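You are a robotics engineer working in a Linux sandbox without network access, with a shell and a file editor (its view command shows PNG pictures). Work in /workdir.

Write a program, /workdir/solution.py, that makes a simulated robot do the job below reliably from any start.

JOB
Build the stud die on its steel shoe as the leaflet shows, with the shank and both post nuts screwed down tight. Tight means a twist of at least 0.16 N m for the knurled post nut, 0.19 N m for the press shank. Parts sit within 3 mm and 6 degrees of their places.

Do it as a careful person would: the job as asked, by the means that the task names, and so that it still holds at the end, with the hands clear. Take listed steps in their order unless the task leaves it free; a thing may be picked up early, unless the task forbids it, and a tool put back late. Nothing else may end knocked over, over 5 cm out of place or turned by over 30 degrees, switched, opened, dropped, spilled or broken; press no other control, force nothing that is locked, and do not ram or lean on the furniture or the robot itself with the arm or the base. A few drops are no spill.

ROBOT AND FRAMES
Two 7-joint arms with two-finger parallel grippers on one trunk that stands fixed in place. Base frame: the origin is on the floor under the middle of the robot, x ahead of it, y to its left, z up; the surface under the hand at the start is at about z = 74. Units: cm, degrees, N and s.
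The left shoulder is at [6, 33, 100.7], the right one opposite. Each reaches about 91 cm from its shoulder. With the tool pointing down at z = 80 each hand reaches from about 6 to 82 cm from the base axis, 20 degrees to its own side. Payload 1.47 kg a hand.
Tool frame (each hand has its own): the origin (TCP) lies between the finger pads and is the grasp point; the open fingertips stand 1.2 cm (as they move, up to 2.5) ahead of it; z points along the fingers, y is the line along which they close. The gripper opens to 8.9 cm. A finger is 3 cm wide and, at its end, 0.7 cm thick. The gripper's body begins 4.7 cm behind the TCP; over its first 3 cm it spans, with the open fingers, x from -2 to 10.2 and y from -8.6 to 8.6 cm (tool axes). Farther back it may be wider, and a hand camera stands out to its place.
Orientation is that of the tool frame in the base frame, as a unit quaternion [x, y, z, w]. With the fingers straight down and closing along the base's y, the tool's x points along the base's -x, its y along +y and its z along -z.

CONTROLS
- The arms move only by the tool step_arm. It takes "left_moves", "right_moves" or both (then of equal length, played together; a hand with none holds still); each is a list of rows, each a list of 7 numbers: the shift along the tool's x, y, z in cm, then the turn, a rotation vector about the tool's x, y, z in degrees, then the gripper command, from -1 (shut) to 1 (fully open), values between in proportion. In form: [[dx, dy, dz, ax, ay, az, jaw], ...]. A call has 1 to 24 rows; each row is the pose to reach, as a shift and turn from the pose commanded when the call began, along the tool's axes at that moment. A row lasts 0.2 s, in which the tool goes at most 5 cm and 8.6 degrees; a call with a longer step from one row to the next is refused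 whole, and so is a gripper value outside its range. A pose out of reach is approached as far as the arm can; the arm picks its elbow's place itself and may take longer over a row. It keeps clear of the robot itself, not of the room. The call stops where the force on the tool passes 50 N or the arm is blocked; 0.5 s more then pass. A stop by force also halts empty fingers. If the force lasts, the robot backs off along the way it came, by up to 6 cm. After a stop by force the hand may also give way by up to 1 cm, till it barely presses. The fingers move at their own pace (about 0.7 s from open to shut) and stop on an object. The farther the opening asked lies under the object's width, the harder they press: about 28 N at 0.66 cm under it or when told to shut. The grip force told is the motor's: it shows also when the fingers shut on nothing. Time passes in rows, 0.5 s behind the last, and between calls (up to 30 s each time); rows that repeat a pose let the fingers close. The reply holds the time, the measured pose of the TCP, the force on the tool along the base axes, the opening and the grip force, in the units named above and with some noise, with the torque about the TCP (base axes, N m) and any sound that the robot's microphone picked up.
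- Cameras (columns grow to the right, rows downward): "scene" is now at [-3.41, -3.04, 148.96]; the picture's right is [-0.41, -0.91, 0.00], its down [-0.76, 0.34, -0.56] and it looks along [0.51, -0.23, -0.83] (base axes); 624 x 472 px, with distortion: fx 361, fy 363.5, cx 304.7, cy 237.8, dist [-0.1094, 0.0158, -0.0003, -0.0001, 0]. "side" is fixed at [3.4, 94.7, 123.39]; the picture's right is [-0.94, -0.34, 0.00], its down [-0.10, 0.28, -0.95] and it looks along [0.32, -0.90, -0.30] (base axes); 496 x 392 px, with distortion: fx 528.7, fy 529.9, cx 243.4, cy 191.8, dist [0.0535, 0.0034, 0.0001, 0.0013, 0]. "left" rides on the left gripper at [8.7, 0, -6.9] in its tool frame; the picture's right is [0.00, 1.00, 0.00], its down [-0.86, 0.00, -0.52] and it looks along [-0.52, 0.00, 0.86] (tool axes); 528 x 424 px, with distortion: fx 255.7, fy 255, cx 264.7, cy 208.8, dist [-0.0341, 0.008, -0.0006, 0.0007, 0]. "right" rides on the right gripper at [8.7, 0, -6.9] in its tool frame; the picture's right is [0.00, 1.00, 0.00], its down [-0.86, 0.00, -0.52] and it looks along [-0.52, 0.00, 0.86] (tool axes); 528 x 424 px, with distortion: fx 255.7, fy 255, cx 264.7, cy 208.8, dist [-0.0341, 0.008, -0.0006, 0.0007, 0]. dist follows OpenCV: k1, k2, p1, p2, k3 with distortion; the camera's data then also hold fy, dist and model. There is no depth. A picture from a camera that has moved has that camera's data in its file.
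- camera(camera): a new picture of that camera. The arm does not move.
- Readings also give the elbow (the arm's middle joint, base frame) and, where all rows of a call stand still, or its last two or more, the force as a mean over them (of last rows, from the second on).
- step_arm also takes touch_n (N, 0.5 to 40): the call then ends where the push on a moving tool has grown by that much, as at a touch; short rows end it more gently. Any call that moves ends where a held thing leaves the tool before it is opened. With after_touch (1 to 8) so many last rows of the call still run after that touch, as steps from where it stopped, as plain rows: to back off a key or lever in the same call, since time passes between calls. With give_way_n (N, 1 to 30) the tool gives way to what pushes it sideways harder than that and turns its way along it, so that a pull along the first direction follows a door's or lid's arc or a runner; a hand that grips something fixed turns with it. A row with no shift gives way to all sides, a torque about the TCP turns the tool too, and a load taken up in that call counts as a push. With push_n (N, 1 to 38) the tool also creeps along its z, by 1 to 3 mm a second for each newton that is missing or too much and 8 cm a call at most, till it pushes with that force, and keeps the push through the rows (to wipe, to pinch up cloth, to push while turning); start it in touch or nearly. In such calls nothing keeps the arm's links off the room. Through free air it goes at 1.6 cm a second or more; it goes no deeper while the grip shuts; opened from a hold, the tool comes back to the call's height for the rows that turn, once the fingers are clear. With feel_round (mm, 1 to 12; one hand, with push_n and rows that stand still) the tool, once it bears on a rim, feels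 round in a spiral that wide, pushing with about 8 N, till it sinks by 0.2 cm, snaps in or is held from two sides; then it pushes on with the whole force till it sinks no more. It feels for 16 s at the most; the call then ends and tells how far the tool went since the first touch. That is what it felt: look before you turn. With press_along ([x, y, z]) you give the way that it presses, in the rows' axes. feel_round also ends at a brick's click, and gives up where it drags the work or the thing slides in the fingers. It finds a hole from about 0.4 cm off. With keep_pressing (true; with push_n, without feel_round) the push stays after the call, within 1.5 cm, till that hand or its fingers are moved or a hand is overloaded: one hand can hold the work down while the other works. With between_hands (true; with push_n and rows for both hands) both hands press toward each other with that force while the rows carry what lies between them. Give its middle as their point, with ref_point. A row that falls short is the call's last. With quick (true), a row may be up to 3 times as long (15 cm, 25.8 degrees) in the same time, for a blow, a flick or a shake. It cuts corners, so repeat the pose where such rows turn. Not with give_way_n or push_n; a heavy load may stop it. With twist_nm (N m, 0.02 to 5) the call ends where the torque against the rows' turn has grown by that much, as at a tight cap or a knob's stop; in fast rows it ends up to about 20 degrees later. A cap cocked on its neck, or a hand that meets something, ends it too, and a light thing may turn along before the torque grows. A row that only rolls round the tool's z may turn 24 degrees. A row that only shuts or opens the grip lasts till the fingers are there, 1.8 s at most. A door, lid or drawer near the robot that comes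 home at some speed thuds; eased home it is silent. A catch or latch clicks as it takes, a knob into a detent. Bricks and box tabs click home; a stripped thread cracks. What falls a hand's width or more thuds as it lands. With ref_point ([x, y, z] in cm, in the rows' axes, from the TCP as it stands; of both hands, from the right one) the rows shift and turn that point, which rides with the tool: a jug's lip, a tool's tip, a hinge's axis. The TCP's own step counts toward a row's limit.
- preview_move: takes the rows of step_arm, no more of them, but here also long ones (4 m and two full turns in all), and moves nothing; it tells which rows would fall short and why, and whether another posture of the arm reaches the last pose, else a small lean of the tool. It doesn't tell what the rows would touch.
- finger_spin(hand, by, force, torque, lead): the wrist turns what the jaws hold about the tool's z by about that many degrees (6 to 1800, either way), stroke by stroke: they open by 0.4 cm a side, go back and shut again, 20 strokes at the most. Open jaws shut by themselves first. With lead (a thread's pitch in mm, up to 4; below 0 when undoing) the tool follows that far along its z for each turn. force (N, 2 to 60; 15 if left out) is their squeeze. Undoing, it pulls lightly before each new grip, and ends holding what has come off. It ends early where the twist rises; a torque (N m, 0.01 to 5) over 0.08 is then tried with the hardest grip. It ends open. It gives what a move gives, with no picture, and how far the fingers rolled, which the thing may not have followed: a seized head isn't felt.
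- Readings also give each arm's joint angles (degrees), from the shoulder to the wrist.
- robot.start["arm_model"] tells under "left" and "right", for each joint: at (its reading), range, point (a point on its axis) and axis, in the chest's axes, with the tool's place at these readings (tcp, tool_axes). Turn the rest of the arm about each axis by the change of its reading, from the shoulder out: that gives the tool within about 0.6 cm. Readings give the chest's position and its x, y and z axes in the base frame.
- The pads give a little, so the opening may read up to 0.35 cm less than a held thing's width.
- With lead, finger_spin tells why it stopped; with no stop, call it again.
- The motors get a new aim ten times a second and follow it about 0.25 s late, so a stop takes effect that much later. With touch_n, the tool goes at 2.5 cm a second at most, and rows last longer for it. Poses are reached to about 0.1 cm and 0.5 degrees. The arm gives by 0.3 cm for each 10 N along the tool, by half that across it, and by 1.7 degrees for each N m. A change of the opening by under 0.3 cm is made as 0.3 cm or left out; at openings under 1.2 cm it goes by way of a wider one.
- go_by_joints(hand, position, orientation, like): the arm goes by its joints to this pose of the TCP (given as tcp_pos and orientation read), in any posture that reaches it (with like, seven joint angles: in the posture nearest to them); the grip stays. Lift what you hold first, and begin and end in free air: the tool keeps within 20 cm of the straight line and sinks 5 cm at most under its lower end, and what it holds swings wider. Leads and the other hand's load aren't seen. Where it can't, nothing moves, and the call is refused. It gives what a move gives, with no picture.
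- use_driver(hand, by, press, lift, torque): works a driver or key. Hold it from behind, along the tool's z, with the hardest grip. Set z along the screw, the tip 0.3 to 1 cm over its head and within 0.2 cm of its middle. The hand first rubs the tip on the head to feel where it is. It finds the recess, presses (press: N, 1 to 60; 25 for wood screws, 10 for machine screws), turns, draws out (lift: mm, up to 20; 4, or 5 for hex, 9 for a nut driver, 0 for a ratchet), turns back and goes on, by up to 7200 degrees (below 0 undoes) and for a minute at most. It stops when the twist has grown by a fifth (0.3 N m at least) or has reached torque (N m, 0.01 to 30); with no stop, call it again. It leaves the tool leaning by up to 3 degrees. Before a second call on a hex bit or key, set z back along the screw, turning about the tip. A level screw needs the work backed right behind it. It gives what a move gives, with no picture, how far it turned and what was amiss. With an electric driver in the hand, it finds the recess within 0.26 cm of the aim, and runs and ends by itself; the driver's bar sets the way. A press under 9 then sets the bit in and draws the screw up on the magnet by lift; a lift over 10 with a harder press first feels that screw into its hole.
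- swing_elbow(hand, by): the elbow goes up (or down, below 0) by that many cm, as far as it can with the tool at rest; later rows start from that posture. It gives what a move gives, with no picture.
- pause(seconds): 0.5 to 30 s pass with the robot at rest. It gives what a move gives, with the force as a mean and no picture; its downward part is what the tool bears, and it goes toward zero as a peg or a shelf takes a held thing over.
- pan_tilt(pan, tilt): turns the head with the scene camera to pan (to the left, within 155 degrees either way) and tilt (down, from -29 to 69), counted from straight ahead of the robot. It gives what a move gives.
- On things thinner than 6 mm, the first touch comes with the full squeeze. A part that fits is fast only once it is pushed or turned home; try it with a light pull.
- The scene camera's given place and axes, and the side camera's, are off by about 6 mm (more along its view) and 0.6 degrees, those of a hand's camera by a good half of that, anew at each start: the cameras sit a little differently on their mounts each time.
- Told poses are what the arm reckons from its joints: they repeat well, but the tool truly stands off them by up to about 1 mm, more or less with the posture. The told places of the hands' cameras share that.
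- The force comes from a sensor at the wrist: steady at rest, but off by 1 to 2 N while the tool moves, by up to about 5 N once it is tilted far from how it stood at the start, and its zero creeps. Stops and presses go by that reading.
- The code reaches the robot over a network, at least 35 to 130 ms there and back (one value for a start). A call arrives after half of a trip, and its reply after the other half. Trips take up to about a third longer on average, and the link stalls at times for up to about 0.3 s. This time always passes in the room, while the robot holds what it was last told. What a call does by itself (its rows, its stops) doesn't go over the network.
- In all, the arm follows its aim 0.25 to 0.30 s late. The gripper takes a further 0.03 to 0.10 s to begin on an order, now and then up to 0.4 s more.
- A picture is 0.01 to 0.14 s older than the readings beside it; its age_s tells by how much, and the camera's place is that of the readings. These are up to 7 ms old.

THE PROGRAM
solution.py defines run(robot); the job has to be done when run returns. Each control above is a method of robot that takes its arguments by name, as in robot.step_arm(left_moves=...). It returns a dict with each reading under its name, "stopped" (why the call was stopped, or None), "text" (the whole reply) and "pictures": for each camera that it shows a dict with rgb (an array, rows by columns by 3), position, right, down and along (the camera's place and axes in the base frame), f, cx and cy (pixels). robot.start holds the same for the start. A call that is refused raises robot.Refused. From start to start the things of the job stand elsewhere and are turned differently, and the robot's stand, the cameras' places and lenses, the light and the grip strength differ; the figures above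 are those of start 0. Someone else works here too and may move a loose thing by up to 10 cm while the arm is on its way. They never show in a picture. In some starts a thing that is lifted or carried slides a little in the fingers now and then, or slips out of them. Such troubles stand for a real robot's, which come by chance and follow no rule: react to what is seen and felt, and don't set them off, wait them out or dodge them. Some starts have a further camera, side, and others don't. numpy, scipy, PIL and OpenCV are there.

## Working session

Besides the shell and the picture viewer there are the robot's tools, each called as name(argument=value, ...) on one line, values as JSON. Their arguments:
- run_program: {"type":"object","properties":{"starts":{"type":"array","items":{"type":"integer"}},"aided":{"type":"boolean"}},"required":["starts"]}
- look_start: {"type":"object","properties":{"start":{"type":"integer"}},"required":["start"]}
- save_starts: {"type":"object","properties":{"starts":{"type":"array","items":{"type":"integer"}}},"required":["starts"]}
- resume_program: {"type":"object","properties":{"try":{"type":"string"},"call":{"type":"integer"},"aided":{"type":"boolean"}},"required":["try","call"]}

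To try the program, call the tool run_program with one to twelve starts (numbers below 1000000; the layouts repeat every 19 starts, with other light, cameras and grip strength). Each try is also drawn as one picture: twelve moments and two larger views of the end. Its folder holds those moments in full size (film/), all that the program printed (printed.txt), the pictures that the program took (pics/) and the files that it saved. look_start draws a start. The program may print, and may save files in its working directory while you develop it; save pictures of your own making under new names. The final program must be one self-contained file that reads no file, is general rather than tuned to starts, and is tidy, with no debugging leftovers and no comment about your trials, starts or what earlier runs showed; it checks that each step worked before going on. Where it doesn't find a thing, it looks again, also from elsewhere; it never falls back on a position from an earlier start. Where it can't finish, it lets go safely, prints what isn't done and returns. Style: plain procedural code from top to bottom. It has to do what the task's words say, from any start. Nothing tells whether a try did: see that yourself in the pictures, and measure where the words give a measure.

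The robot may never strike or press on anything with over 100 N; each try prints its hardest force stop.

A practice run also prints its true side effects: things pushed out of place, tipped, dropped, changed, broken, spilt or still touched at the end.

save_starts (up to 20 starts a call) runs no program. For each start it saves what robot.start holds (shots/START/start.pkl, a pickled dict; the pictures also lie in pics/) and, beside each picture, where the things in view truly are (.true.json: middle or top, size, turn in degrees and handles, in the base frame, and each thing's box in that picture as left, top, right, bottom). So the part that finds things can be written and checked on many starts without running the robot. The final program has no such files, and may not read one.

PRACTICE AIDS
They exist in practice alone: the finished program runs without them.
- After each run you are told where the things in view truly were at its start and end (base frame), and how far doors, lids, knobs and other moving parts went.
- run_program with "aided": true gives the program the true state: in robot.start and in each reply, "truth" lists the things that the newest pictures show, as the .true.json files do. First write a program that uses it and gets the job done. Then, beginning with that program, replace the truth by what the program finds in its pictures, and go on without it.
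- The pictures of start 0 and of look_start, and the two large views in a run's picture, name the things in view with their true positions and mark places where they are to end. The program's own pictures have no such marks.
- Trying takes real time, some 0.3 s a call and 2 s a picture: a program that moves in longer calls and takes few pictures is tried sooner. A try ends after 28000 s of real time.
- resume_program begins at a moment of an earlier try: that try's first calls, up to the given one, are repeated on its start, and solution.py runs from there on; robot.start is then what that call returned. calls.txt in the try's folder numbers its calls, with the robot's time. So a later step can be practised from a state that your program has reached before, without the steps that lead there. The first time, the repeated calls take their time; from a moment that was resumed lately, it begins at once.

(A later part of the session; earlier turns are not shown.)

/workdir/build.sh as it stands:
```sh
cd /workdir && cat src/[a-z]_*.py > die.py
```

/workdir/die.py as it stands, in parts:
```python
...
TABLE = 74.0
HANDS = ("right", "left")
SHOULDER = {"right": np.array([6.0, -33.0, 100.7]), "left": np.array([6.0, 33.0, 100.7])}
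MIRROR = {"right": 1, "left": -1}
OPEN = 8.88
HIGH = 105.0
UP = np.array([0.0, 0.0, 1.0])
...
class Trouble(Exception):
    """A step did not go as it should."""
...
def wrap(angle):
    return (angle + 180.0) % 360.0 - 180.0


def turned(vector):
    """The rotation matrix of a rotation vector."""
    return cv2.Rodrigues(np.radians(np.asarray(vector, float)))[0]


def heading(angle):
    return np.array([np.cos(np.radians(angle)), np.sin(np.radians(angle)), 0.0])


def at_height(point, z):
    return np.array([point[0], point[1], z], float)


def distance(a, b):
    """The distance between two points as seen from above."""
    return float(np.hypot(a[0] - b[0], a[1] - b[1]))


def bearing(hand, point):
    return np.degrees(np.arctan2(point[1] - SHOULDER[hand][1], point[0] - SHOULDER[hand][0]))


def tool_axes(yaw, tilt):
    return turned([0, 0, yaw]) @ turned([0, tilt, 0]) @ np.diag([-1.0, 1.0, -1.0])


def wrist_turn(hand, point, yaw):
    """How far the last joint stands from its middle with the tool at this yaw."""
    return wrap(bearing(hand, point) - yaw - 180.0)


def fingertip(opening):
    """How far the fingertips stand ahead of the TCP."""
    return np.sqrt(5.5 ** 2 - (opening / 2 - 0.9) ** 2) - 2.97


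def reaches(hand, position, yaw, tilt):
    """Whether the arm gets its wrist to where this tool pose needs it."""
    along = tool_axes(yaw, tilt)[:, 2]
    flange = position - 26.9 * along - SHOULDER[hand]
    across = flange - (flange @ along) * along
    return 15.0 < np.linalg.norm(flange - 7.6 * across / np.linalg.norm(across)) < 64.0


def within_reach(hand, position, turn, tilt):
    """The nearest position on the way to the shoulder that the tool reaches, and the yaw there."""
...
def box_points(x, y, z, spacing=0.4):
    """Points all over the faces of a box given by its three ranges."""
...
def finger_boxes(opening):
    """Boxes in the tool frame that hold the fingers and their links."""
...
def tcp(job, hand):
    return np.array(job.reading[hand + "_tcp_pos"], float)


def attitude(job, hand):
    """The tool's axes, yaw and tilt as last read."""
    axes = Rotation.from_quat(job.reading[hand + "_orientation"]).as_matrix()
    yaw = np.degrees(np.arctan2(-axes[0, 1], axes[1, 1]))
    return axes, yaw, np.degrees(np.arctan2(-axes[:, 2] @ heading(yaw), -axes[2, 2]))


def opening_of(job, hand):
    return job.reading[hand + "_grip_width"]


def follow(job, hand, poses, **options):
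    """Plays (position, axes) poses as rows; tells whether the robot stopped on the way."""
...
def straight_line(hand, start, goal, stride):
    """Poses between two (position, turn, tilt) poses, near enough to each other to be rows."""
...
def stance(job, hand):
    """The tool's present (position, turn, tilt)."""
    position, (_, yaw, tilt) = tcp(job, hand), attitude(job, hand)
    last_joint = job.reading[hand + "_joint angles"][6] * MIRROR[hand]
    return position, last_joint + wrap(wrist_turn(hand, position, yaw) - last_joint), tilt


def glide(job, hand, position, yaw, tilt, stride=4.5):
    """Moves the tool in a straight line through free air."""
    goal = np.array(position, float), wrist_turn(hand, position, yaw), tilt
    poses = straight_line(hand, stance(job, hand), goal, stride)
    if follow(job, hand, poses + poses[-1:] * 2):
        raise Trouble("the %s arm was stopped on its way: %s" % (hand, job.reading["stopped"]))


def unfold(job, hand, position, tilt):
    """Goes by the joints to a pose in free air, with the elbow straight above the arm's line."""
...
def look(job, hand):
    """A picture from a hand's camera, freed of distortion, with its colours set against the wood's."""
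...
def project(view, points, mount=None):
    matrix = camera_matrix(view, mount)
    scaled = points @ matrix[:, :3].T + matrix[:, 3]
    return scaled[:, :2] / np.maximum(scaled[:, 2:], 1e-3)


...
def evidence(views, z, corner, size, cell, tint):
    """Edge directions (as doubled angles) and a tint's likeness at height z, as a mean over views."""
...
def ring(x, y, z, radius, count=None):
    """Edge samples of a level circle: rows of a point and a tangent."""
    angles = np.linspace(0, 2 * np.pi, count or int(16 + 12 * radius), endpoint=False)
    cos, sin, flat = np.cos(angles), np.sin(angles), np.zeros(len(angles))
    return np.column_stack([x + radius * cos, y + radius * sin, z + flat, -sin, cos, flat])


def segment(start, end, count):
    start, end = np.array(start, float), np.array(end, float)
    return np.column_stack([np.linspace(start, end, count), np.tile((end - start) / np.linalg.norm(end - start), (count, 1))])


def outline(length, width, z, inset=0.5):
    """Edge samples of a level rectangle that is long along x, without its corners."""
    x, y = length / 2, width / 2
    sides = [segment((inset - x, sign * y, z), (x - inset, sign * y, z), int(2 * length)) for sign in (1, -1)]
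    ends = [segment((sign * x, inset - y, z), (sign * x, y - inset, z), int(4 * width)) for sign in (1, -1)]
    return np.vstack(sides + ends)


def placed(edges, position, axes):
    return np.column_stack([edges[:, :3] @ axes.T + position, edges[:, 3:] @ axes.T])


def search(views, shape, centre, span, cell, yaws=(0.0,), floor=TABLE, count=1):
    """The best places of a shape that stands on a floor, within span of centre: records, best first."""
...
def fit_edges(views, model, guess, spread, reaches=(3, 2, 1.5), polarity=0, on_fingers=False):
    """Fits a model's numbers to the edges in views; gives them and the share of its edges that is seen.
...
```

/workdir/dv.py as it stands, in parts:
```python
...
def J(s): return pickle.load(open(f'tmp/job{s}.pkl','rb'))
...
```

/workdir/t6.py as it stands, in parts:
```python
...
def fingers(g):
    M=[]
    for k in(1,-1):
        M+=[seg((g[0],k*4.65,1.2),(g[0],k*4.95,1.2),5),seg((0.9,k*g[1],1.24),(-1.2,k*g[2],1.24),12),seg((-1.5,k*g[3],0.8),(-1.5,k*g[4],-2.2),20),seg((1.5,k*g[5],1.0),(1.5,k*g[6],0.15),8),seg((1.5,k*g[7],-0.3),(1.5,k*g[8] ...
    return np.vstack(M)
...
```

```bash
cd /workdir
cat > src/c_shapes.py <<'E'
# ---------------------------------------------------------------- the parts

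def flat(length, width, height, tint, depth=None, holes=()):
    """A block that is long along x; depth is how far below its top the fingertips go."""
    return Record(edges=np.vstack([outline(length, width, height), *holes]), face=outline(length - 1.0, width - 1.0, height),
                  round=False, length=length, width=width, height=height, tint=tint, depth=depth)


def upright(width, height, tint, depth, rim, bore=None):
    """A round part that stands on end; rim and bore are the radii of the edges on its top."""
    face = [(rim + bore) / 2] if bore else [0.3 * rim, 0.55 * rim, 0.8 * rim]
    return Record(edges=np.vstack([ring(0, 0, height, radius) for radius in (rim, bore) if radius]),
                  face=np.vstack([ring(0, 0, height, radius) for radius in face]),
                  round=True, length=width, width=width, height=height, tint=tint, depth=depth)


POCKETS = np.vstack([ring(0, 0, 2.39, 2.25)] + [ring(x, 0, 2.39, 1.305) for x in (4.6, -4.6)]
                    + [ring(x, y, 2.39, 0.685) for x in (3.8, -3.8) for y in (3.1, -3.1)])
SHOE = flat(22.6, 10.5, 2.4, "steel", holes=[POCKETS])
RACK = flat(16.0, 7.0, 1.8, "dark")
LEAFLET = Record(edges=segment((-21, 0, 0), (21, 0, 0), 100), tint="steel",
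                 face=np.vstack([segment((-21, y, 0), (21, y, 0), 100) for y in (0.4, 0.8)]))
SHAPES = {
    "punch plate": flat(21.6, 5.4, 1.3, "steel", 1.05, [ring(side * x, 0, 1.3, radius) for side in (1, -1)
                                                        for x, radius in ((8.8, 0.88), (4.6, 0.756), (2.5, 0.545))]),
    "keeper plate": flat(12.4, 4.4, 1.0, "red", 0.8, [ring(x, 0, 1.0, 0.54) for x in (-2.5, 0, 2.5)]),
    "die spring": upright(3.15, 4.5, "blue", 1.8, 1.57, 0.85),
    "bronze pilot": upright(4.3, 3.2, "gold", 1.6, 1.9),
    "post nut": upright(2.75, 1.2, "steel", 1.0, 1.37, 0.48),
    "stop collar": upright(3.0, 2.5, "dark", 1.3, 1.49, 0.94),
    "anvil": upright(2.4, 2.6, "steel", 1.15, 1.12, 0.61),
    "shank": upright(2.5, 4.15, "steel", 1.6, 1.15),
    "headed dowel": upright(1.6, 4.2, "gold", 1.0, 0.78),
    "nest pin": upright(1.2, 3.4, "steel", 1.1, 0.55),
    "punch": upright(2.16, 4.9, "dark", 0.85, 1.08),
}
LYING = {"shank": flat(4.15, 2.5, 1.25, "steel")}
RACKED = ("headed dowel", "nest pin", "punch")
POST_TOP = 14.45
STUD_TOP = 4.3
FINGER_EDGES = np.vstack([samples * [1, side, 1, side, 1, side] for side in (1, -1) for samples in (
    segment((1.593, 4.95, 0.95), (1.593, 4.65, 0.95), 5), segment((0.9, 4.4, 0.99), (-1.2, 4.4, 0.99), 12),
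    segment((-1.5, 4.452, 0.55), (-1.5, 4.452, -2.45), 20), segment((1.5, 5.212, -0.1), (1.5, 5.212, 0.75), 8),
    segment((1.5, 5.318, -2.25), (1.5, 5.3, -0.55), 14))])


def seats(kind, places, foot, mouth, base):
    """Where parts go: places along and across the base, the height of the part's foot when it is home,
    and the height at which the foot meets what takes it."""
    return [Record(kind=kind, along=along, across=across, foot=TABLE + foot, mouth=TABLE + mouth, base=base, part=None)
            for along, across in places]


def leaflet_steps():
    posts = [(8.8, 0), (-8.8, 0)]
    return (seats("anvil", [(4.6, 0), (-4.6, 0)], 1.3, 2.5, "pockets") + seats("bronze pilot", [(0, 0)], 1.3, 2.5, "pockets")
            + seats("nest pin", [(3.8, 3.1), (3.8, -3.1), (-3.8, 3.1), (-3.8, -3.1)], 1.3, 2.5, "pockets")
            + seats("stop collar", posts, 2.5, POST_TOP, "posts") + seats("die spring", posts, 5.0, POST_TOP, "posts")
            + seats("punch plate", [(0, 0)], 9.5, POST_TOP, "posts")
            + seats("punch", [(4.6, 0), (-4.6, 0)], 6.9, 10.8, "plate")
            + seats("keeper plate", [(0, 0)], 11.8, 13.8, "plate")
            + seats("headed dowel", [(2.5, 0), (-2.5, 0)], 9.8, 12.8, "plate")
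            + seats("shank", [(0, 0)], 12.8, 13.8, "plate") + seats("post nut", posts, 13.3, POST_TOP, "posts"))


def own_point(thing, along, across, z):
    """A point given along and across a thing, at height z."""
    return at_height(thing.position + along * heading(thing.yaw) + across * heading(thing.yaw + 90), z)


def covers(thing, length, width, point):
    """Whether a point lies in a rectangle round a thing."""
    offset = point - thing.position
    return abs(offset @ heading(thing.yaw)) < length / 2 and abs(offset @ heading(thing.yaw + 90)) < width / 2


def shape_of(part):
    return LYING[part.kind] if part.lying else SHAPES[part.kind]


E
cat > src/d_survey.py <<'E'
# ------------------------------------------------------- the room and its map

MAP_CELL = 0.2
MAP_SIZE = (550, 800)
MARGINS = ((1.6, 0.0), (1.0, 0.3), (0.6, 0.8), (0.2, 2.5))


def map_cells(job, points):
    """The (column, row) of points in the height map."""
    cells = np.round((np.asarray(points)[..., :2] - job.corner) / MAP_CELL).astype(np.int32)
    return np.clip(cells, 0, np.array(MAP_SIZE, np.int32) - 1)


def paint(job, heights, thing, length, width, top, along=0.0):
    """Raises the map to top over a rectangle round a thing, or over a disc if width is None."""
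    if width is None:
        border = ring(along, 0, 0, length / 2)[:, :2]
    else:
        border = np.array([[1, 1], [1, -1], [-1, -1], [-1, 1]]) * [length / 2, width / 2]
    mask = np.zeros(heights.shape, np.uint8)
    cv2.fillConvexPoly(mask, map_cells(job, [own_point(thing, x, y, 0) for x, y in border]), 1)
    heights[mask > 0] = np.maximum(heights[mask > 0], top)


def paint_things(job, heights, without=None):
    paint(job, heights, job.shoe, 24.8, 11.2, TABLE + 2.5)
    for along in (8.8, -8.8):
        paint(job, heights, job.shoe, 1.6, None, TABLE + POST_TOP, along)
    paint(job, heights, job.rack, 17.5, 8.0, TABLE + RACK.height)
    for part in job.parts + [seat.part for seat in job.seats if seat.part]:
        if part is not without:
            shape = shape_of(part)
            top = part.position[2] + (shape.width if part.lying else shape.height)
            paint(job, heights, part, shape.length, None if shape.round else shape.width, top)
            if part.kind == "punch plate":
                paint(job, heights, part, 1.0, None, part.position[2] + STUD_TOP)
    return heights


def chart_room(job, views):
    """Maps the table's edges, the wall, the leaflet and whatever else is not part of the job."""
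    wood = evidence(views, TABLE, job.corner, MAP_SIZE, MAP_CELL, "wood")[..., 2]
    x, y = np.meshgrid(*(job.corner[axis] + MAP_CELL * np.arange(MAP_SIZE[axis]) for axis in (0, 1)))
    bare = cv2.erode((wood > 0.7).astype(np.uint8), np.ones((11, 11))) > 0
    front, side = np.percentile(x[bare], 0.2) - 1.0, np.percentile(y[bare], 0.2) - 1.0
    known = cv2.dilate(paint_things(job, np.zeros(wood.shape, np.float32)), np.ones((15, 15))) > 0
    other = cv2.morphologyEx(((wood < 0.3) & ~known).astype(np.uint8), cv2.MORPH_OPEN, np.ones((5, 5))) > 0
    job.ground = np.where(other & (x > front + 2.0), TABLE + 5.0, TABLE).astype(np.float32)
    job.ground[y < side - 1.0] = TABLE + 100.0
    job.tabletop = (x > front + 4.0) & (y > side + 4.0)

    leaflet = search(views, LEAFLET, job.shoe.position + [17, 0, 0], (14, 24), 0.2, np.arange(-130, -50, 1.0))[0]
    offsets = np.dstack([x, y]) - leaflet.position[:2]
    along, behind = offsets @ heading(leaflet.yaw)[:2], offsets @ heading(leaflet.yaw + 90)[:2]
    if leaflet.score > 0.6:
        under = (np.abs(along) < 21.5) & (behind > 0) & (behind < 24)
        job.ground[under] = TABLE + np.minimum(0.8 + 1.8 * behind[under], 27.0)


def obstacles(job, without=None):
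    """Height maps of all that is in the way, one for each margin, widened by it."""
    heights = paint_things(job, job.ground.copy(), without)
    kernels = [cv2.getStructuringElement(cv2.MORPH_ELLIPSE, (2 * round(margin / MAP_CELL) + 1,) * 2) for margin, _ in MARGINS]
    return [cv2.dilate(heights, kernel) for kernel in kernels]


def gripper_points(opening):
    boxes = finger_boxes(opening) + [((-3.8, 3.8), (-5.6, 5.6), (-12.0, -6.8)), ((-6.0, -3.5), (-2.5, 2.5), (-11.0, -7.5)),
                                     ((3.5, 10.3), (-2.2, 2.2), (-10.0, -6.0))]
    return np.vstack([box_points(*box, 0.5) for box in boxes] + [box_points((-5, 5), (-5, 5), (-32, -12), 1.5)])


def crowding(job, maps, points, position, axes):
    """What it costs to have the tool's points at this pose: 0 with room to spare, infinite where they hit."""
    world = points @ axes.T + position
    column, row = map_cells(job, world).T
    for heights, (_, cost) in zip(maps, MARGINS):
        if (world[:, 2] > heights[row, column] + 0.08).all():
            return cost
    return np.inf


# -------------------------------------------------------------- the survey

def rise(job, hand, z):
    position, turn, tilt = stance(job, hand)
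    if position[2] < z - 0.5:
        glide(job, hand, *within_reach(hand, at_height(position, z), turn, tilt), tilt)


def look_down(job, hand, spot, z=HIGH):
    """A picture of the table round a spot, from above everything that stands on it."""
    glide(job, hand, *within_reach(hand, at_height(spot, z) - 6.0 * heading(bearing(hand, spot)), 0, 20), 20)
    return look(job, hand)


def park(job, hand):
    """Takes an empty hand up and out of the other one's way."""
    rise(job, hand, HIGH)
    rest = np.array([30.0, job.shoe.position[1] - 33.0 if hand == "right" else 52.0, HIGH + 3])
    glide(job, hand, rest, bearing(hand, rest) - 180.0, 0)
    if abs(job.reading[hand + "_joint angles"][2]) > 45:
        unfold(job, hand, rest, 0)


def call_on(job, hand):
    """Makes this the working hand."""
    if job.working != hand:
        park(job, job.working)
        job.working = hand


def find_shoe(job):
    for hand in HANDS:
        position, turn, tilt = stance(job, hand)
        follow(job, hand, straight_line(hand, (position, turn, tilt), (at_height(position, 114.0), turn, tilt), 4.5))
    unfold(job, "left", (30.0, 52.0, 112.0), 0)
    unfold(job, "right", (44.0, -20.0, 112.0), 20)
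    for spot in ((52, -18), (40, -18), (66, -18), (52, -38), (52, 8)):
        shoe = search([look_down(job, "right", spot, 112.0)], SHOE, spot, (28, 36), 0.2, np.arange(0, 180, 2.5))[0]
        if shoe.score > 0.58:
            return shoe
    raise Trouble("the shoe was not found")


def calibrate(job, hand):
    """Finds how the camera sits on the gripper, from its fingers and from the shoe seen all round."""
    def model(numbers, view):
        pockets = placed(POCKETS, numbers[6:9], turned([numbers[9], numbers[10], 0]) @ turned([0, 0, numbers[11]]))
        return np.vstack([pockets, placed(FINGER_EDGES, view.position, view.axes)]), numbers[:6]

    call_on(job, hand)
    spread = [0.25, 0.25, 0.35, 0.3, 0.3, 0.3, 0.5, 0.5, 0.1, 0.2, 0.2, 1.0]
    for turns in ((135, 45, -45, -135), (-110, -20, 70, 145)):
        glide(job, hand, *within_reach(hand, at_height(job.shoe.position, HIGH), turns[0], 0), 0)
        views = []
        for turn, z in zip(turns, (TABLE + 20, TABLE + 26) * 2):
            glide(job, hand, *within_reach(hand, at_height(job.shoe.position, z), turn, 0), 0)
            views.append(look(job, hand))
        fits = [fit_edges(views, model, [0, 0, depth, 0, 0, 0, *job.shoe.position, 0, 0, job.shoe.yaw], spread,
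                          (16, 11, 7, 5, 3, 2, 1.5), -1, True) for depth in (-0.5, 0.0, 0.5)]
        numbers, support = max(fits, key=lambda fit: fit[1])
        print("cal", hand, np.round(numbers, 2), round(support, 2))  # DEV
        if support > 0.75:
            job.mount[hand][:] = numbers[:6]
            job.shoe_for[hand] = Record(position=at_height(numbers[6:8], TABLE), yaw=numbers[11])
            return
    raise Trouble("the %s camera could not be calibrated" % hand)


def sweep(job, hand):
    """Pictures of this hand's side of the table."""
    call_on(job, hand)
    job.opening[hand] = OPEN
    rise(job, hand, HIGH)
    return [look_down(job, hand, job.shoe.position[:2] + (x, -MIRROR[hand] * y))
            for x, y in ((-8, 10), (10, 10), (12, 36), (-8, 36))]


def find_parts(job, views):
    """Lists the parts that are still to be fitted, each where it scores best and nothing else is."""
    middle, span = job.shoe.position + [3, 0, 0], (26, 54)
    job.rack = search(views, RACK, middle, span, 0.2, np.arange(0, 180, 3.0))[0]
    taken = [(job.shoe, 25.5, 12.0), (job.rack, 18.0, 8.5)]
    job.parts = []
    for kind, shape in SHAPES.items():
        wanted = sum(seat.kind == kind and not seat.part for seat in job.seats)
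        if not wanted:
            continue
        lying = kind == "shank"
        if kind in RACKED:
            found = search(views, shape, job.rack.position, 8, 0.1, floor=TABLE + 0.3, count=8)
        elif lying:
            found = search(views, LYING[kind], middle, span, 0.15, np.arange(0, 180, 10.0), count=60)
        elif shape.round:
            found = search(views, shape, middle, span, 0.1, count=30)
        else:
            found = search(views, shape, middle, span, 0.2, np.arange(0, 180, 3.0))
        scores = []  # DEV
        for part in found:
            blocked = any(covers(*area, part.position) for area in taken if area[0] is not job.rack or kind not in RACKED)
            if not blocked: scores.append(int(100 * part.score))  # DEV
            if wanted and part.score > 0.5 and not blocked:
                part.kind, part.lying = kind, lying
                job.parts.append(part)
                taken.append((part, shape_of(part).length + 1.5, shape_of(part).width + 1.5))
                wanted -= 1
        print(kind.split()[-1], scores[:sum(p.kind == kind for p in job.parts) + 1], end=" ")  # DEV
    print()  # DEV


def survey(job, views):
    find_parts(job, views)
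    chart_room(job, views)


E
cat > src/e_handle.py <<'E'
# ---------------------------------------------------------------- planning

HOVER = 7.0
TILTS = (0, 10, 20, 30)
LYING_TILT = 50


def grip_on(part, tilt):
    """How a tool with this tilt takes a part.

    offset is the part's foot in the tool frame and lean the tool's tilt at which the part is upright.
    """
    shape, axes = SHAPES[part.kind], tool_axes(0, tilt)
    corner = 1.6 * np.sin(np.radians(tilt))
    if part.lying:
        tips = np.array([0.55 * shape.height, 0, max(0.2 + corner - shape.width / 2, 0.3)])
    else:
        tips = np.array([0, 0, max(shape.height - shape.depth, 0.2 + corner)])
    return Record(part=part, tilt=tilt, lean=tilt - 90 * part.lying, twist=0.0,
                  offset=np.array([0, 0, fingertip(shape.width)]) - axes.T @ tips)


def foot_of(part):
    """The middle of the face that a part stands on, or would stand on."""
    if not part.lying:
        return part.position
    shape = SHAPES[part.kind]
    return part.position + shape.width / 2 * UP - shape.height / 2 * heading(part.yaw)


def best_yaw(job, maps, hand, foot, offset, tilt, yaws, opening, headroom):
    """The cheapest (cost, yaw) at which the hand can have a part's foot here and headroom above."""
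    points, best = gripper_points(opening), (np.inf, 0.0)
    for yaw in yaws:
        axes = tool_axes(yaw, tilt)
        position = foot - axes @ offset
        turn = abs(wrist_turn(hand, position, yaw))
        if turn < 150 and all(reaches(hand, position + lift * UP, yaw, tilt) for lift in (0, headroom)):
            best = min(best, (crowding(job, maps, points, position, axes) + 0.6 * (turn / 150) ** 2, float(yaw)))
    return best


def yaws_for(shape, yaw):
    return np.arange(0, 360, 10.0) if shape.round else (yaw, yaw + 180.0)


def ways_to_take(job, part, laid_down=False):
    """All ways of picking a part up, cheapest first; a lying part is taken so that it can be stood up,
    unless it is only to be laid down elsewhere."""
    maps, shape, ways = obstacles(job, part), SHAPES[part.kind], []
    standing_up = part.lying and not laid_down
    for hand in HANDS:
        for tilt in (LYING_TILT,) if standing_up else TILTS:
            grip = grip_on(part, tilt)
            yaws = (part.yaw,) if standing_up else yaws_for(shape_of(part), part.yaw)
            for gap, squeeze_cost in ((1.3, 0.0), (0.7, 1.0)):
                cost, yaw = best_yaw(job, maps, hand, foot_of(part), grip.offset, tilt, yaws, shape.width + gap, HOVER)
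                if cost < np.inf:
                    ways.append(Record(cost=cost + squeeze_cost + 0.08 * tilt + 0.6 * (hand == "left"),
                                       hand=hand, yaw=yaw, gap=gap, grip=grip))
    return sorted(ways, key=lambda way: way.cost)


def base_of(job, seat, hand):
    """The thing that a seat belongs to, as this hand reckons its place."""
    if seat.base == "plate":
        return next(other.part for other in job.seats if other.kind == "punch plate")
    return job.shoe_for[hand]


def lowest_foot(seat, grip):
    """How low the part's foot can be taken before the fingers, or the palm on a post, would touch."""
    shape, axes = SHAPES[seat.kind], tool_axes(0, grip.lean)
    tcp_above_foot = -(axes @ grip.offset)[2]
    tips_above_foot = tcp_above_foot + axes[2, 2] * fingertip(shape.width) - 1.6 * abs(axes[2, 0])
    floor = TABLE + {"punch": 10.8, "headed dowel": 12.8}.get(seat.kind, 2.5)
    lowest = max(seat.foot, floor + 0.12 - tips_above_foot)
    return max(lowest, TABLE + POST_TOP - 6.0 - tcp_above_foot) if seat.base == "posts" else lowest


def way_to_seat(job, seat, way):
    """The cheapest (cost, yaw) for putting a part that is taken this way on its seat."""
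    shape, grip, base = SHAPES[seat.kind], way.grip, base_of(job, seat, way.hand)
    if grip.part.lying or grip.lean and seat.kind in ("shank", "post nut"):
        return np.inf, 0.0
    foot = own_point(base, seat.along, seat.across, lowest_foot(seat, grip))
    maps = obstacles(job, grip.part)
    if seat.base == "posts" and shape.round:
        column, row = map_cells(job, foot)
        for heights in maps:
            heights[row - 14:row + 15, column - 14:column + 15] = seat.foot
    return best_yaw(job, maps, way.hand, foot, grip.offset, grip.lean, yaws_for(shape, base.yaw),
                    shape.width + 0.7, seat.mouth + 2.0 - foot[2])


def free_spots(job, part, near):
    """Places on the table with room round them, the best first."""
    clear = (obstacles(job, part)[-1] < TABLE + 0.1).astype(np.uint8)
    room = cv2.distanceTransform(clear, cv2.DIST_L2, 5) * MAP_CELL - shape_of(part).length / 2
    rows, columns = (10 * index for index in np.nonzero(((room > 2.5) & job.tabletop)[::10, ::10]))
    spots = np.column_stack([job.corner + MAP_CELL * np.column_stack([columns, rows]), np.full(len(rows), TABLE)])
    costs = np.linalg.norm(spots - at_height(near, TABLE), axis=1) - 5 * np.minimum(room[rows, columns], 6.0)
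    return [spot for spot in spots[np.argsort(costs)] if 30 < distance(spot, SHOULDER["right"]) < 63]


def way_to_table(job, way):
    """A free (spot, yaw) where a part that is taken this way can be stood within the right hand's reach."""
    grip, part = way.grip, way.grip.part
    maps, shape = obstacles(job, part), SHAPES[part.kind]
    for spot in free_spots(job, part, (part.position + job.shoe.position) / 2)[:120]:
        cost, yaw = best_yaw(job, maps, way.hand, spot, grip.offset, grip.lean, np.arange(0, 360, 15.0), shape.width + 1.3, HOVER)
        if cost < 0.5:
            return spot, yaw
    return None


# ---------------------------------------------------------------- handling

def load_points(job, hand):
    """Points on the gripper and on what it holds, in the tool frame."""
    points, grip = gripper_points(max(opening_of(job, hand), job.opening[hand])), job.held
    if grip is None:
        return points
    shape = SHAPES[grip.part.kind]
    load = box_points((-shape.length / 2, shape.length / 2), (-shape.width / 2, shape.width / 2), (-1.0, shape.height), 0.8)
    return np.vstack([points, load @ tool_axes(0, grip.lean) + grip.offset])


def travel(job, hand, position, yaw, tilt):
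    """Takes the tool over everything in the way, no higher than is needed."""
    maps, points = obstacles(job, job.held and job.held.part), load_points(job, hand)
    start, goal = stance(job, hand), (np.array(position, float), wrist_turn(hand, position, yaw), tilt)
    for z in [*np.arange(min(start[0][2], goal[0][2]) + 0.5, HIGH + 3, 1.5), HIGH + 3]:
        above = [(within_reach(hand, at_height(place, max(z, place[2])), turn, lean)[0], turn, lean)
                 for place, turn, lean in (start, goal)]
        if all(crowding(job, maps[:1], points, place - 0.4 * UP, axes) == 0 for place, axes in straight_line(hand, *above, 1.5)):
            break
    corners = [start, *above, goal]
    poses = []
    for first, second in zip(corners, corners[1:]):
        line = straight_line(hand, first, second, 4.0)
        if np.linalg.norm(second[0] - first[0]) > 0.01 or first[1:] != second[1:]:
            poses += line + line[-1:]
    if follow(job, hand, poses + poses[-1:]):
        raise Trouble("the %s arm was stopped on its way: %s" % (hand, job.reading["stopped"]))


def settle(job, hand, position, yaw, tilt):
    """Brings the tool to a pose close by, and corrects what is left over."""
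    for _ in range(3):
        glide(job, hand, position, yaw, tilt, 1.5)
        print("   settle", np.round(tcp(job, hand) - position, 2), round(wrap(attitude(job, hand)[1] - yaw), 2), round(attitude(job, hand)[2] - tilt, 2))  # DEV
        if distance(tcp(job, hand), position) < 0.035:
            break


def lower(job, hand, position, yaw, tilt, force, stride=0.2):
    """Lowers the tool to a position, or until it touches something; tells whether it did."""
    goal = np.array(position, float), wrist_turn(hand, position, yaw), tilt
    poses = straight_line(hand, stance(job, hand), goal, stride)
    return follow(job, hand, poses + poses[-1:], touch_n=force)


def set_jaws(job, hand, opening):
    job.opening[hand] = opening
    follow(job, hand, [(tcp(job, hand), attitude(job, hand)[0])] * 3)


def lift(job, hand, by):
    _, yaw, tilt = attitude(job, hand)
    glide(job, hand, tcp(job, hand) + by * UP, yaw, tilt, 2.0)


def check_held(job, hand):
    part = job.held.part
    if not -0.45 < opening_of(job, hand) - SHAPES[part.kind].width < 0.25:
        job.held = None
        raise Trouble("the %s is not in the fingers" % part.kind)


def measure(views, thing, edges, spread, reaches=(3, 2, 1.5)):
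    """Refines a standing thing's place and yaw by its edges; gives the share of them that is seen."""
    def model(numbers, view):
        return placed(edges, at_height(numbers, thing.position[2]), turned([0, 0, numbers[2]])), None

    numbers, support = fit_edges(views, model, [*thing.position[:2], thing.yaw], [spread, spread, 6 * spread], reaches)
    if support > 0.35:
        thing.position, thing.yaw = at_height(numbers, thing.position[2]), numbers[2]
    return support


def sight(view, part, span):
    """Looks for a part within span of where it should be; gives the find with its score."""
    shape = shape_of(part)
    yaws = (0.0,) if shape.round else part.yaw + np.arange(-9, 9.1, 1.5)
    found = search([view], shape, part.position, span, 0.06, yaws, part.position[2])[0]
    found.support = measure([view], found, shape.edges, 0.1)
    return found


def closed_end(view, part):
    """The direction from a lying shank's bore to its closed end: the groove lies nearer to the bore."""
    steps = np.arange(-0.8, 0.81, 0.04)
    across = np.arange(-0.7, 0.71, 0.1)
    points = np.array([own_point(part, x, y, TABLE + 1.25 + np.sqrt(1.25 ** 2 - y * y)) for x in steps for y in across])
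    pixels = project(view, points).reshape(len(steps), len(across), 2).astype(np.float32)
    light = cv2.remap(view.layers, pixels, None, cv2.INTER_LINEAR)[..., :3].mean((1, 2))
    groove = steps[np.argmin(np.convolve(light - light.max(), np.ones(9), "same"))]
    print("   groove", round(groove, 2))  # DEV
    return part.yaw + (180.0 if groove > 0 else 0.0)


def take(job, way):
    """Looks at a part from close by, grips it and lifts it."""
    hand, grip, part = way.hand, way.grip, way.grip.part
    call_on(job, hand)
    job.opening[hand] = SHAPES[part.kind].width + way.gap
    yaw = way.yaw
    travel(job, hand, foot_of(part) - tool_axes(yaw, grip.tilt) @ grip.offset + HOVER * UP, yaw, grip.tilt)
    found = sight(look(job, hand), part, 1.0)
    print("  sight", part.kind, hand, grip.tilt, round(yaw), round(way.cost, 1), round(found.score, 2), round(found.support, 2), np.round(found.position - part.position, 2)[:2], round(found.yaw - part.yaw, 1))  # DEV
    if found.score < 0.45:
        raise Trouble("the %s is not where it was" % part.kind)
    if not shape_of(part).round:
        yaw += found.yaw - part.yaw
    part.position, part.yaw = found.position, found.yaw
    position = foot_of(part) - tool_axes(yaw, grip.tilt) @ grip.offset
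    glide(job, hand, position + (SHAPES[part.kind].depth + 0.8) * UP, yaw, grip.tilt, 2.5)
    if lower(job, hand, position, yaw, grip.tilt, 4.0, 0.4) and tcp(job, hand)[2] > position[2] + 0.25:
        lift(job, hand, 3.0)
        raise Trouble("the fingers met something beside the %s" % part.kind)
    axes = tool_axes(yaw, grip.tilt)
    grip.offset = axes.T @ (foot_of(part) - tcp(job, hand)) * [1, 0, 1]
    set_jaws(job, hand, 0.0)
    print("  grip", opening_of(job, hand), np.round(grip.offset, 2), job.reading[hand + "_ft_force"], job.reading[hand + "_joint angles"])  # DEV
    job.held = grip
    check_held(job, hand)
    lift(job, hand, 3.0)
    check_held(job, hand)


def measure_held(job, view):
    """Corrects the grip by how the held part is seen to sit in the fingers."""
    grip = job.held
    shape = SHAPES[grip.part.kind]

    def model(numbers, _):
        axes = view.axes @ tool_axes(0, grip.lean).T @ turned([0, 0, numbers[3]])
        return placed(shape.edges, view.position + view.axes @ numbers[:3], axes), None

    numbers, support = fit_edges([view], model, [*grip.offset, 0], [0.1, 0.04, 0.05, 0.3], (5, 3, 2, 1.5))
    print("  held", np.round(numbers[:3] - grip.offset, 2), round(numbers[3], 2), round(support, 2))  # DEV
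    if support > 0.5:
        grip.offset, grip.twist = numbers[:3], 0.0 if shape.round else numbers[3]


def let_go(job, hand, gap=0.7):
    set_jaws(job, hand, SHAPES[job.held.part.kind].width + gap)
    job.held = None


def stand_on_table(job, hand, spot, yaw):
    """Stands the held part on a free spot."""
    grip = job.held
    position = spot - tool_axes(yaw, grip.lean) @ grip.offset
    travel(job, hand, position + 2.5 * UP, yaw, grip.lean)
    check_held(job, hand)
    touched = lower(job, hand, position - 0.4 * UP, yaw, grip.lean, 2.5)
    print("  stood", touched, np.round(tcp(job, hand) - position, 2))  # DEV
    let_go(job, hand, 1.3)
    grip.part.position, grip.part.yaw, grip.part.lying = spot, yaw, False
    lift(job, hand, HOVER)


def feel_home(job, hand, seat, position, yaw):
    """Lowers the held part, with the tool at position when it is home, into or onto its seat."""
    grip = job.held
    screwed = seat.kind in ("shank", "post nut")
    mouth, lowest = seat.mouth - seat.foot, lowest_foot(seat, grip) - seat.foot
    shifts = [np.zeros(3)] + [radius * heading(yaw + angle) for radius in (0.07, 0.14, 0.22) for angle in range(0, 360, 60)]
    for shift in shifts:
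        aim = position + shift
        settle(job, hand, aim + (mouth + 0.35) * UP, yaw, grip.lean)
        check_held(job, hand)
        unloaded = np.array(job.reading[hand + "_ft_force"])
        for force in (3.0, 5.0, 7.0):
            touched = lower(job, hand, aim + (lowest if lowest > 0 else -0.3) * UP, yaw, grip.lean, force,
                            0.15 if mouth < 2.5 else 0.25)
            left = tcp(job, hand)[2] - position[2]
            push = np.array(job.reading[hand + "_ft_force"]) - unloaded
            print("  lower", touched, round(left, 2), "of", round(mouth, 2), round(lowest, 2), np.round(tcp(job, hand) - aim, 2)[:2], np.round(push, 1))  # DEV
            if screwed or left < lowest + 0.22:
                return
            if left > mouth - 0.3:
                break
            aim = at_height(tcp(job, hand) + 0.015 * push, aim[2])
        lift(job, hand, mouth + 0.35 - left)
    raise Trouble("the %s does not go home" % seat.kind)


def screw_down(job, hand, seat):
    for _ in range(7):
        job.reading = job.robot.finger_spin(hand=hand, by=1080, force=15, torque=0.3, lead=1.5)
        print("  spin", job.reading["stopped"], job.reading["fingers rolled"], tcp(job, hand), job.reading[hand + "_ft_force"])  # DEV
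        if job.reading["stopped"]:
            break
    job.opening[hand] = opening_of(job, hand)
    job.held = None


def fit_part(job, hand, seat, yaw):
    """Carries the held part to its seat, puts it home and looks whether it is there."""
    grip, base, shape = job.held, base_of(job, seat, hand), SHAPES[seat.kind]
    part = grip.part
    hover = own_point(base, seat.along, seat.across, seat.mouth + 2.0)
    travel(job, hand, hover - tool_axes(yaw, grip.lean) @ grip.offset, yaw, grip.lean)
    check_held(job, hand)
    view = look(job, hand)
    view.tag = "hover", seat, Record(**vars(grip))  # DEV
    measure_held(job, view)
    if seat.base != "posts":
        load = box_points((-shape.length / 2, shape.length / 2), (-shape.width / 2, shape.width / 2), (0, shape.height), 30)
        load = (load @ tool_axes(0, grip.lean) + grip.offset) @ view.axes.T + view.position
        cv2.fillConvexPoly(view.free, cv2.convexHull(project(view, load).astype(np.int32)), 0)
        before, base = base, Record(position=base.position, yaw=base.yaw)
        support = measure([view], base, POCKETS if seat.base == "pockets" else SHAPES["punch plate"].edges, 0.05)
        print("  base", np.round(base.position - before.position, 2)[:2], round(base.yaw - before.yaw, 2), round(support, 2))  # DEV
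    if not shape.round:
        yaw += wrap(2 * (base.yaw - yaw - grip.twist)) / 2
    foot = own_point(base, seat.along, seat.across, seat.foot)
    feel_home(job, hand, seat, foot - tool_axes(yaw, grip.lean) @ grip.offset, yaw)
    if seat.kind in ("shank", "post nut"):
        screw_down(job, hand, seat)
    else:
        let_go(job, hand)
    job.parts.remove(part)
    part.position, part.yaw, seat.part = foot, base.yaw, part
    lift(job, hand, max(6.0, TABLE + POST_TOP + 3.0 - tcp(job, hand)[2] if seat.base == "posts" else 0))
    found = sight(look(job, hand), part, 0.8)
    print("  check", round(found.score, 2), round(found.support, 2), np.round(turned([0, 0, -yaw]) @ (found.position - foot), 2)[:2], round(found.yaw - part.yaw, 1))  # DEV
    if not shape.round:
        part.position, part.yaw = found.position, found.yaw


def advance(job, seat):
    """Makes one move toward filling a seat: a part goes home, or is stood where it can be taken better."""
    parts = [part for part in job.parts if part.kind == seat.kind]
    if not parts:
        raise Trouble("no %s was found" % seat.kind)
    for part in parts:
        if part.lying and not hasattr(part, "read"):
            way = ways_to_take(job, part, True)[0]
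            call_on(job, way.hand)
            job.opening[way.hand] = 4.0
            travel(job, way.hand, part.position + 11.0 * UP, way.yaw, 20)
            view = look(job, way.hand)
            found = sight(view, part, 1.0)
            part.position, part.yaw, part.read = found.position, found.yaw, True
            part.yaw = closed_end(view, part)
    ways = sorted([way for part in parts for way in ways_to_take(job, part)], key=lambda way: way.cost)
    direct, tried = [], {}
    for way in ways:
        key = way.hand, way.grip.tilt
        if key not in tried:
            tried[key] = way_to_seat(job, seat, way)
            direct.append((way.cost + tried[key][0], tried[key][1], way))
    cost, yaw, way = min(direct, key=lambda option: option[0], default=(np.inf, 0, None))
    if cost < np.inf:
        take(job, way)
        fit_part(job, way.hand, seat, yaw)
        return
    for way in ways:
        place = way_to_table(job, way)
        if place:
            take(job, way)
            stand_on_table(job, way.hand, *place)
            return
    raise Trouble("there is no way to take the %s" % seat.kind)


def run(robot):
    job = Record(robot=robot, reading=robot.start, working="right", held=None, seats=leaflet_steps(), parts=[], shoe_for={},
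                 opening={hand: OPEN for hand in HANDS}, mount={hand: np.zeros(6) for hand in HANDS},
                 wood={hand: np.log([0.7, 0.5, 0.3]) for hand in HANDS})
    globals()["JOB"] = job  # DEV
    job.shoe = find_shoe(job)
    views = []
    for hand in HANDS:
        calibrate(job, hand)
        views += sweep(job, hand)
    job.shoe = job.shoe_for["right"]
    job.corner = job.shoe.position[:2] - (55, 75)
    survey(job, views)
    for seat in job.seats:
        print(seat.kind, job.reading["time"], "call", len(robot.log) - 1)  # DEV
        for _ in range(4):
            advance(job, seat)
            if seat.part:
                break
    park(job, job.working)
E
sh build.sh; cat > t10.py <<'E'
from dv import *
import die,time,sys
for s in range(19,38):
    j=J(s); t=time.time(); j.seats=leaflet_steps(); j.corner=j.shoe.position[:2]-(55,75); j.shoe_for={h:j.shoe for h in HANDS}; j.held=None
    print(s,end=' '); survey(j,j.views); o=[]
    if s in (28,): cv2.imwrite('tmp/m.png',np.clip((paint_things(j,j.ground.copy())-72)*12,0,255).astype(np.uint8).T[::-1,::-1])
    for seat in j.seats:
        for k in range(3):
            parts=[p for p in j.parts if p.kind==seat.kind]
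            ways=sorted([w for p in parts for w in ways_to_take(j,p)],key=lambda w:w.cost); d=[];tr={}
            for w in ways:
                key=w.hand,w.grip.tilt
                if key not in tr: tr[key]=way_to_seat(j,seat,w); d.append((w.cost+tr[key][0],tr[key][1],w))
            c,y,w=min(d,key=lambda o:o[0],default=(np.inf,0,None))
            if c<np.inf:
                p=w.grip.part; j.parts.remove(p); p.position=own_point(j.shoe,seat.along,seat.across,seat.foot); p.yaw=j.shoe.yaw; seat.part=p
                if c>2 or w.hand=='left' or w.grip.tilt: o.append('%s:%s%d/%.0f'%(seat.kind.split()[-1][:4],w.hand[0],w.grip.tilt,c))
                break
            for w in ways:
                pl=way_to_table(j,w)
                if pl: p=w.grip.part; p.position=pl[0]; p.lying=False; o.append('STAGE %s:%s%d'%(seat.kind.split()[-1][:4],w.hand[0],w.grip.tilt)); break
            else: o.append('NOWAY '+seat.kind); break
    print('   ',' '.join(o),round(time.time()-t))
E
python t10.py 2>&1 | sed 's/plate \[[0-9]*\] //g; s/dowel.*//'
```

```text
19 spring [89, 84, 53] pilot [91, 38] nut [93, 90, 57] collar [89, 76, 46] anvil [94, 86, 63] shank [58, 58] 
    anvi:r20/4 anvi:r20/4 pin:r20/3 pin:r10/4 pin:r20/3 pin:r10/4 coll:r10/1 NOWAY shank 19
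20 spring [91, 82, 54] pilot [94, 37] nut [95, 94, 59] collar [91, 83, 44] anvil [94, 90, 64] shank [62, 59] 
    anvi:r20/4 anvi:r20/4 pilo:l0/1 pin:r20/3 pin:r10/4 pin:r20/3 pin:r10/4 punc:r10/1 NOWAY shank 19
21 spring [92, 92, 56] pilot [90, 38] nut [96, 96, 70] collar [87, 82, 55] anvil [94, 88, 63] shank [69, 60] 
    anvi:r20/4 anvi:r20/4 pin:r20/3 STAGE pin:r0 pin:r30/5 pin:r20/3 pin:r10/4 NOWAY shank 20
22 spring [93, 91, 49] pilot [93, 39] nut [96, 96, 71] collar [87, 81, 52] anvil [82, 75, 61] shank [61, 56] 
    anvi:r20/4 anvi:l20/5 pin:r10/4 pin:r20/3 pin:r20/3 pin:r10/4 coll:l0/1 NOWAY stop collar punc:r10/1 punc:r10/1 NOWAY shank 18
23 spring [94, 89, 52] pilot [87, 43] nut [96, 95, 69] collar [90, 84, 44] anvil [94, 88, 62] shank [71, 66] 
    anvi:r20/4 anvi:r20/4 pin:r20/3 pin:r10/4 pin:r20/3 pin:r10/4 coll:r10/1 punc:l0/1 NOWAY shank 19
24 spring [84, 84, 55] pilot [90, 34] nut [94, 94, 64] collar [87, 62, 39] anvil [92, 89, 60] shank [65, 58] 
    anvi:r20/4 anvi:r20/4 pin:r20/3 pin:r10/4 pin:r20/3 pin:r10/4 NOWAY stop collar punc:l0/1 punc:l10/1 dowe:r10/2 NOWAY shank 17
25 spring [84, 81, 54] pilot [91, 38] nut [96, 91, 67] collar [90, 82, 47] anvil [93, 93, 62] shank [69, 57] 
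    anvi:r20/4 anvi:r30/8 pin:r20/3 pin:r20/4 pin:r20/3 pin:r10/4 punc:r10/1 NOWAY shank 17
26 spring [92, 90, 56] pilot [90, 38] nut [95, 94, 70] collar [89, 87, 46] anvil [87, 85, 58] shank [61, 60] 
    anvi:r20/4 anvi:r20/5 pin:r20/3 pin:r10/4 pin:r20/3 pin:r20/3 coll:l0/1 coll:l0/1 punc:l0/1 punc:l0/1 dowe:l0/1 NOWAY shank 17
27 spring [91, 86, 49] pilot [94, 43] nut [96, 96, 61] collar [88, 87, 49] anvil [96, 87, 64] shank [65, 65] 
    anvi:r20/4 anvi:r20/4 pin:r20/3 pin:r10/4 pin:r20/3 pin:r10/4 plat:r0/3 NOWAY shank 18
28 spring [92, 90, 55] pilot [94, 36] nut [96, 95, 65] collar [90, 83, 42] anvil [91, 90, 61] shank [62, 62] 
    anvi:r20/4 anvi:l20/5 pilo:r10/2 pin:r20/3 STAGE pin:l0 pin:r10/3 pin:r20/3 STAGE pin:l0 pin:r10/4 coll:l20/3 spri:r30/2 punc:l10/2 punc:l20/2 dowe:l20/3 dowe:r30/2 NOWAY shank 17
29 spring [90, 82, 53] pilot [88, 36] nut [96, 95, 68] collar [78, 78, 49] anvil [96, 88, 62] shank [67, 60] 
    anvi:r20/4 anvi:r20/4 pilo:l10/2 pin:r20/3 pin:r10/4 pin:r20/3 pin:r10/4 NOWAY stop collar NOWAY shank 18
30 spring [85, 81, 63] pilot [94, 38] nut [96, 94, 65] collar [88, 86, 46] anvil [92, 89, 66] shank [62, 62] 
    anvi:r20/4 anvi:r20/4 pilo:r0/3 pin:r20/3 pin:r10/4 pin:r20/3 pin:r20/3 punc:l0/1 punc:l0/1 NOWAY shank 18
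31 spring [89, 84, 52] pilot [94, 37] nut [97, 95, 66] collar [87, 81, 39] anvil [89, 87, 62] shank [57, 54] 
    anvi:r20/4 anvi:r20/5 pin:r20/3 pin:r20/4 pin:r20/3 pin:r10/4 punc:r10/1 NOWAY shank 17
32 spring [89, 84, 54] pilot [91, 36] nut [97, 96, 64] collar [89, 85, 46] anvil [95, 91, 63] shank [65, 60] 
    anvi:r20/4 anvi:r20/4 pin:r20/3 pin:r20/4 pin:r20/3 pin:r10/4 NOWAY shank 16
33 spring [94, 83, 55] pilot [92, 37] nut [97, 96, 65] collar [91, 81, 46] anvil [93, 92, 64] shank [55, 55] 
Traceback (most recent call last):
  File "/workdir/t10.py", line 13, in <module>
    if key not in tr: tr[key]=way_to_seat(j,seat,w); d.append((w.cost+tr[key][0],tr[key][1],w))
                              ~~~~~~~~~~~^^^^^^^^^^
  File "/workdir/die.py", line 727, in way_to_seat
    foot = own_point(base, seat.along, seat.across, lowest_foot(seat, grip))
  File "/workdir/die.py", line 433, in own_point
    return at_height(thing.position + along * heading(thing.yaw) + across * heading(thing.yaw + 90), z)
                     ^^^^^^^^^^^^^^
AttributeError: 'NoneType' object has no attribute 'position'
```

```bash
cd /workdir && cat > solution.py <<'E'
import sys; sys.path.insert(0,'/workdir')
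from die import *
def run(robot):
    job = Record(robot=robot, reading=robot.start, opening={h: 3.2 for h in HANDS})
    H='right'; P=np.array([50,-21.2,0.])
    follow(job,'left',straight_line('left',stance(job,'left'),(np.array([37,30,114.]),*stance(job,'left')[1:]),4.5))
    unfold(job,H,(44,-20,110),0)
    def probe(yaw,zt,side,d0=8.5):
        z=88.45-zt if zt>0 else 0
        z=88.45+zt
        A=tool_axes(yaw,0)
        p=at_height(P+[side,d0,0],z); glide(job,H,p,yaw,0); lower(job,H,at_height(P+[side,1.0,0],z),yaw,0,2.5,.4)
        print(yaw,zt,np.round(A.T@(at_height(P,88.45)-tcp(job,H)),2)); glide(job,H,p,yaw,0)
    for yaw,zs in ((270,(-5.5,-6.5,-7.3,-8,-8.7,-9.3)),(90,(-4.5,-5.5,-6.5,-7.3,-8.,-9.3))):
        glide(job,H,at_height(P+[0,12,0],97),yaw,0)
        for zt in zs:
            for side in ((0,3.1) if zt<-7 else (0,)): probe(yaw,zt,side,8.5 if yaw==270 else 12)
        rise(job,H,97)
    glide(job,H,at_height(P+[0,12,0],97),180,0)
    for zt in(-2,-3,-4,-5,-6.5,-8,-9.3): probe(180,zt,0,9)
    rise(job,H,97); glide(job,H,at_height(P,93),180,0)
    for dx in(0,1.5):
        glide(job,H,at_height(P+[dx,0,0],88),180,0); lower(job,H,at_height(P+[dx,0,0],79.6),180,0,2.5,.3); print('palm',dx,88.45-tcp(job,H)[2]); rise(job,H,88)
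    rise(job,H,97)
E
```

```text
(no output)
```

run_program(starts=[19])

```text
start 19: the program ran to its end; ended at 184 s after 95 calls; force stops 0; side effects: none; picture: runs/013_start19/film.png
truly, at the start (base frame, cm): bronze pilot middle [36.5, -0.9, 75.6], turned 69.0 degrees; nest pin middle [52.0, 7.0, 76.0], turned -90.0 degrees; nest pin middle [52.0, 3.0, 76.0], turned -90.0 degrees; nest pin middle [52.0, -1.0, 76.0], turned -90.0 degrees; nest pin middle [52.0, -5.0, 76.0], turned -90.0 degrees; punch plate middle [35.9, -27.3, 76.1], turned -80.0 degrees; keeper plate middle [37.9, -61.1, 74.5], turned -116.0 degrees; anvil middle [34.2, -7.3, 75.3], turned 154.0 degrees; stop collar middle [60.8, -22.7, 75.3], turned -19.0 degrees; die spring middle [53.3, -50.2, 76.2], turned -16.0 degrees; punch middle [56.0, 7.0, 76.7], turned -90.0 degrees; headed dowel middle [56.0, -1.0, 76.4], turned -90.0 degrees; anvil middle [40.4, 15.2, 75.3], turned 163.0 degrees; stop collar middle [36.4, 9.3, 75.3], turned -175.0 degrees; die spring middle [59.8, -28.4, 76.2], turned -134.0 degrees; punch middle [56.0, 3.0, 76.7], turned -90.0 degrees
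truly, at the end (base frame, cm): bronze pilot middle [36.5, -0.9, 75.6], turned 69.0 degrees; nest pin middle [52.0, 7.0, 76.0], turned -90.0 degrees; nest pin middle [52.0, 3.0, 76.0], turned -90.0 degrees; nest pin middle [52.0, -1.0, 76.0], turned -90.0 degrees; nest pin middle [52.0, -5.0, 76.0], turned -90.0 degrees; punch plate middle [35.9, -27.3, 76.1], turned -80.0 degrees; keeper plate middle [37.9, -61.1, 74.5], turned -116.0 degrees; anvil middle [34.2, -7.3, 75.3], turned 154.0 degrees; stop collar middle [60.8, -22.7, 75.3], turned -19.0 degrees; die spring middle [53.3, -50.2, 76.2], turned -16.0 degrees; punch middle [56.0, 7.0, 76.7], turned -90.0 degrees; headed dowel middle [56.0, -1.0, 76.4], turned -90.0 degrees; anvil middle [40.4, 15.2, 75.3], turned 163.0 degrees; stop collar middle [36.4, 9.3, 75.3], turned -175.0 degrees; die spring middle [59.8, -28.4, 76.2], turned -134.0 degrees; punch middle [56.0, 3.0, 76.7], turned -90.0 degrees
270 -5.5 [-2.5   0.01 -5.46]
270 -6.5 [-2.79 -0.02 -6.58]
270 -7.3 [-2.92  0.02 -7.3 ]
270 -7.3 [-2.89 -3.15 -7.32]
270 -8 [-5.93  0.01 -8.03]
270 -8 [-3.   -3.11 -8.  ]
270 -8.7 [-5.94 -0.05 -8.68]
270 -8.7 [-3.17 -3.03 -8.72]
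270 -9.3 [-6.21 -0.06 -9.3 ]
270 -9.3 [-3.83 -3.14 -9.26]
90 -4.5 [ 3.23 -0.03 -4.52]
90 -5.5 [ 3.42  0.06 -5.48]
90 -6.5 [10.1   0.02 -6.48]
90 -7.3 [ 1.061e+01  1.000e-02 -7.300e+00]
90 -7.3 [ 3.55  3.13 -7.4 ]
90 -8.0 [10.9   0.05 -7.91]
90 -8.0 [ 3.55  3.04 -8.04]
90 -9.3 [11.45  0.02 -9.24]
90 -9.3 [ 3.86  3.06 -9.32]
180 -2 [-0.07  3.89 -1.84]
180 -3 [-0.03  4.96 -2.96]
180 -4 [-0.06  6.64 -3.89]
180 -5 [-0.02  7.1  -4.99]
180 -6.5 [-0.06  7.39 -6.54]
180 -8 [ 0.05  7.42 -7.99]
180 -9.3 [-0.05  7.38 -9.27]
palm 0 4.420000000000002
palm 1.5 4.430000000000007
```

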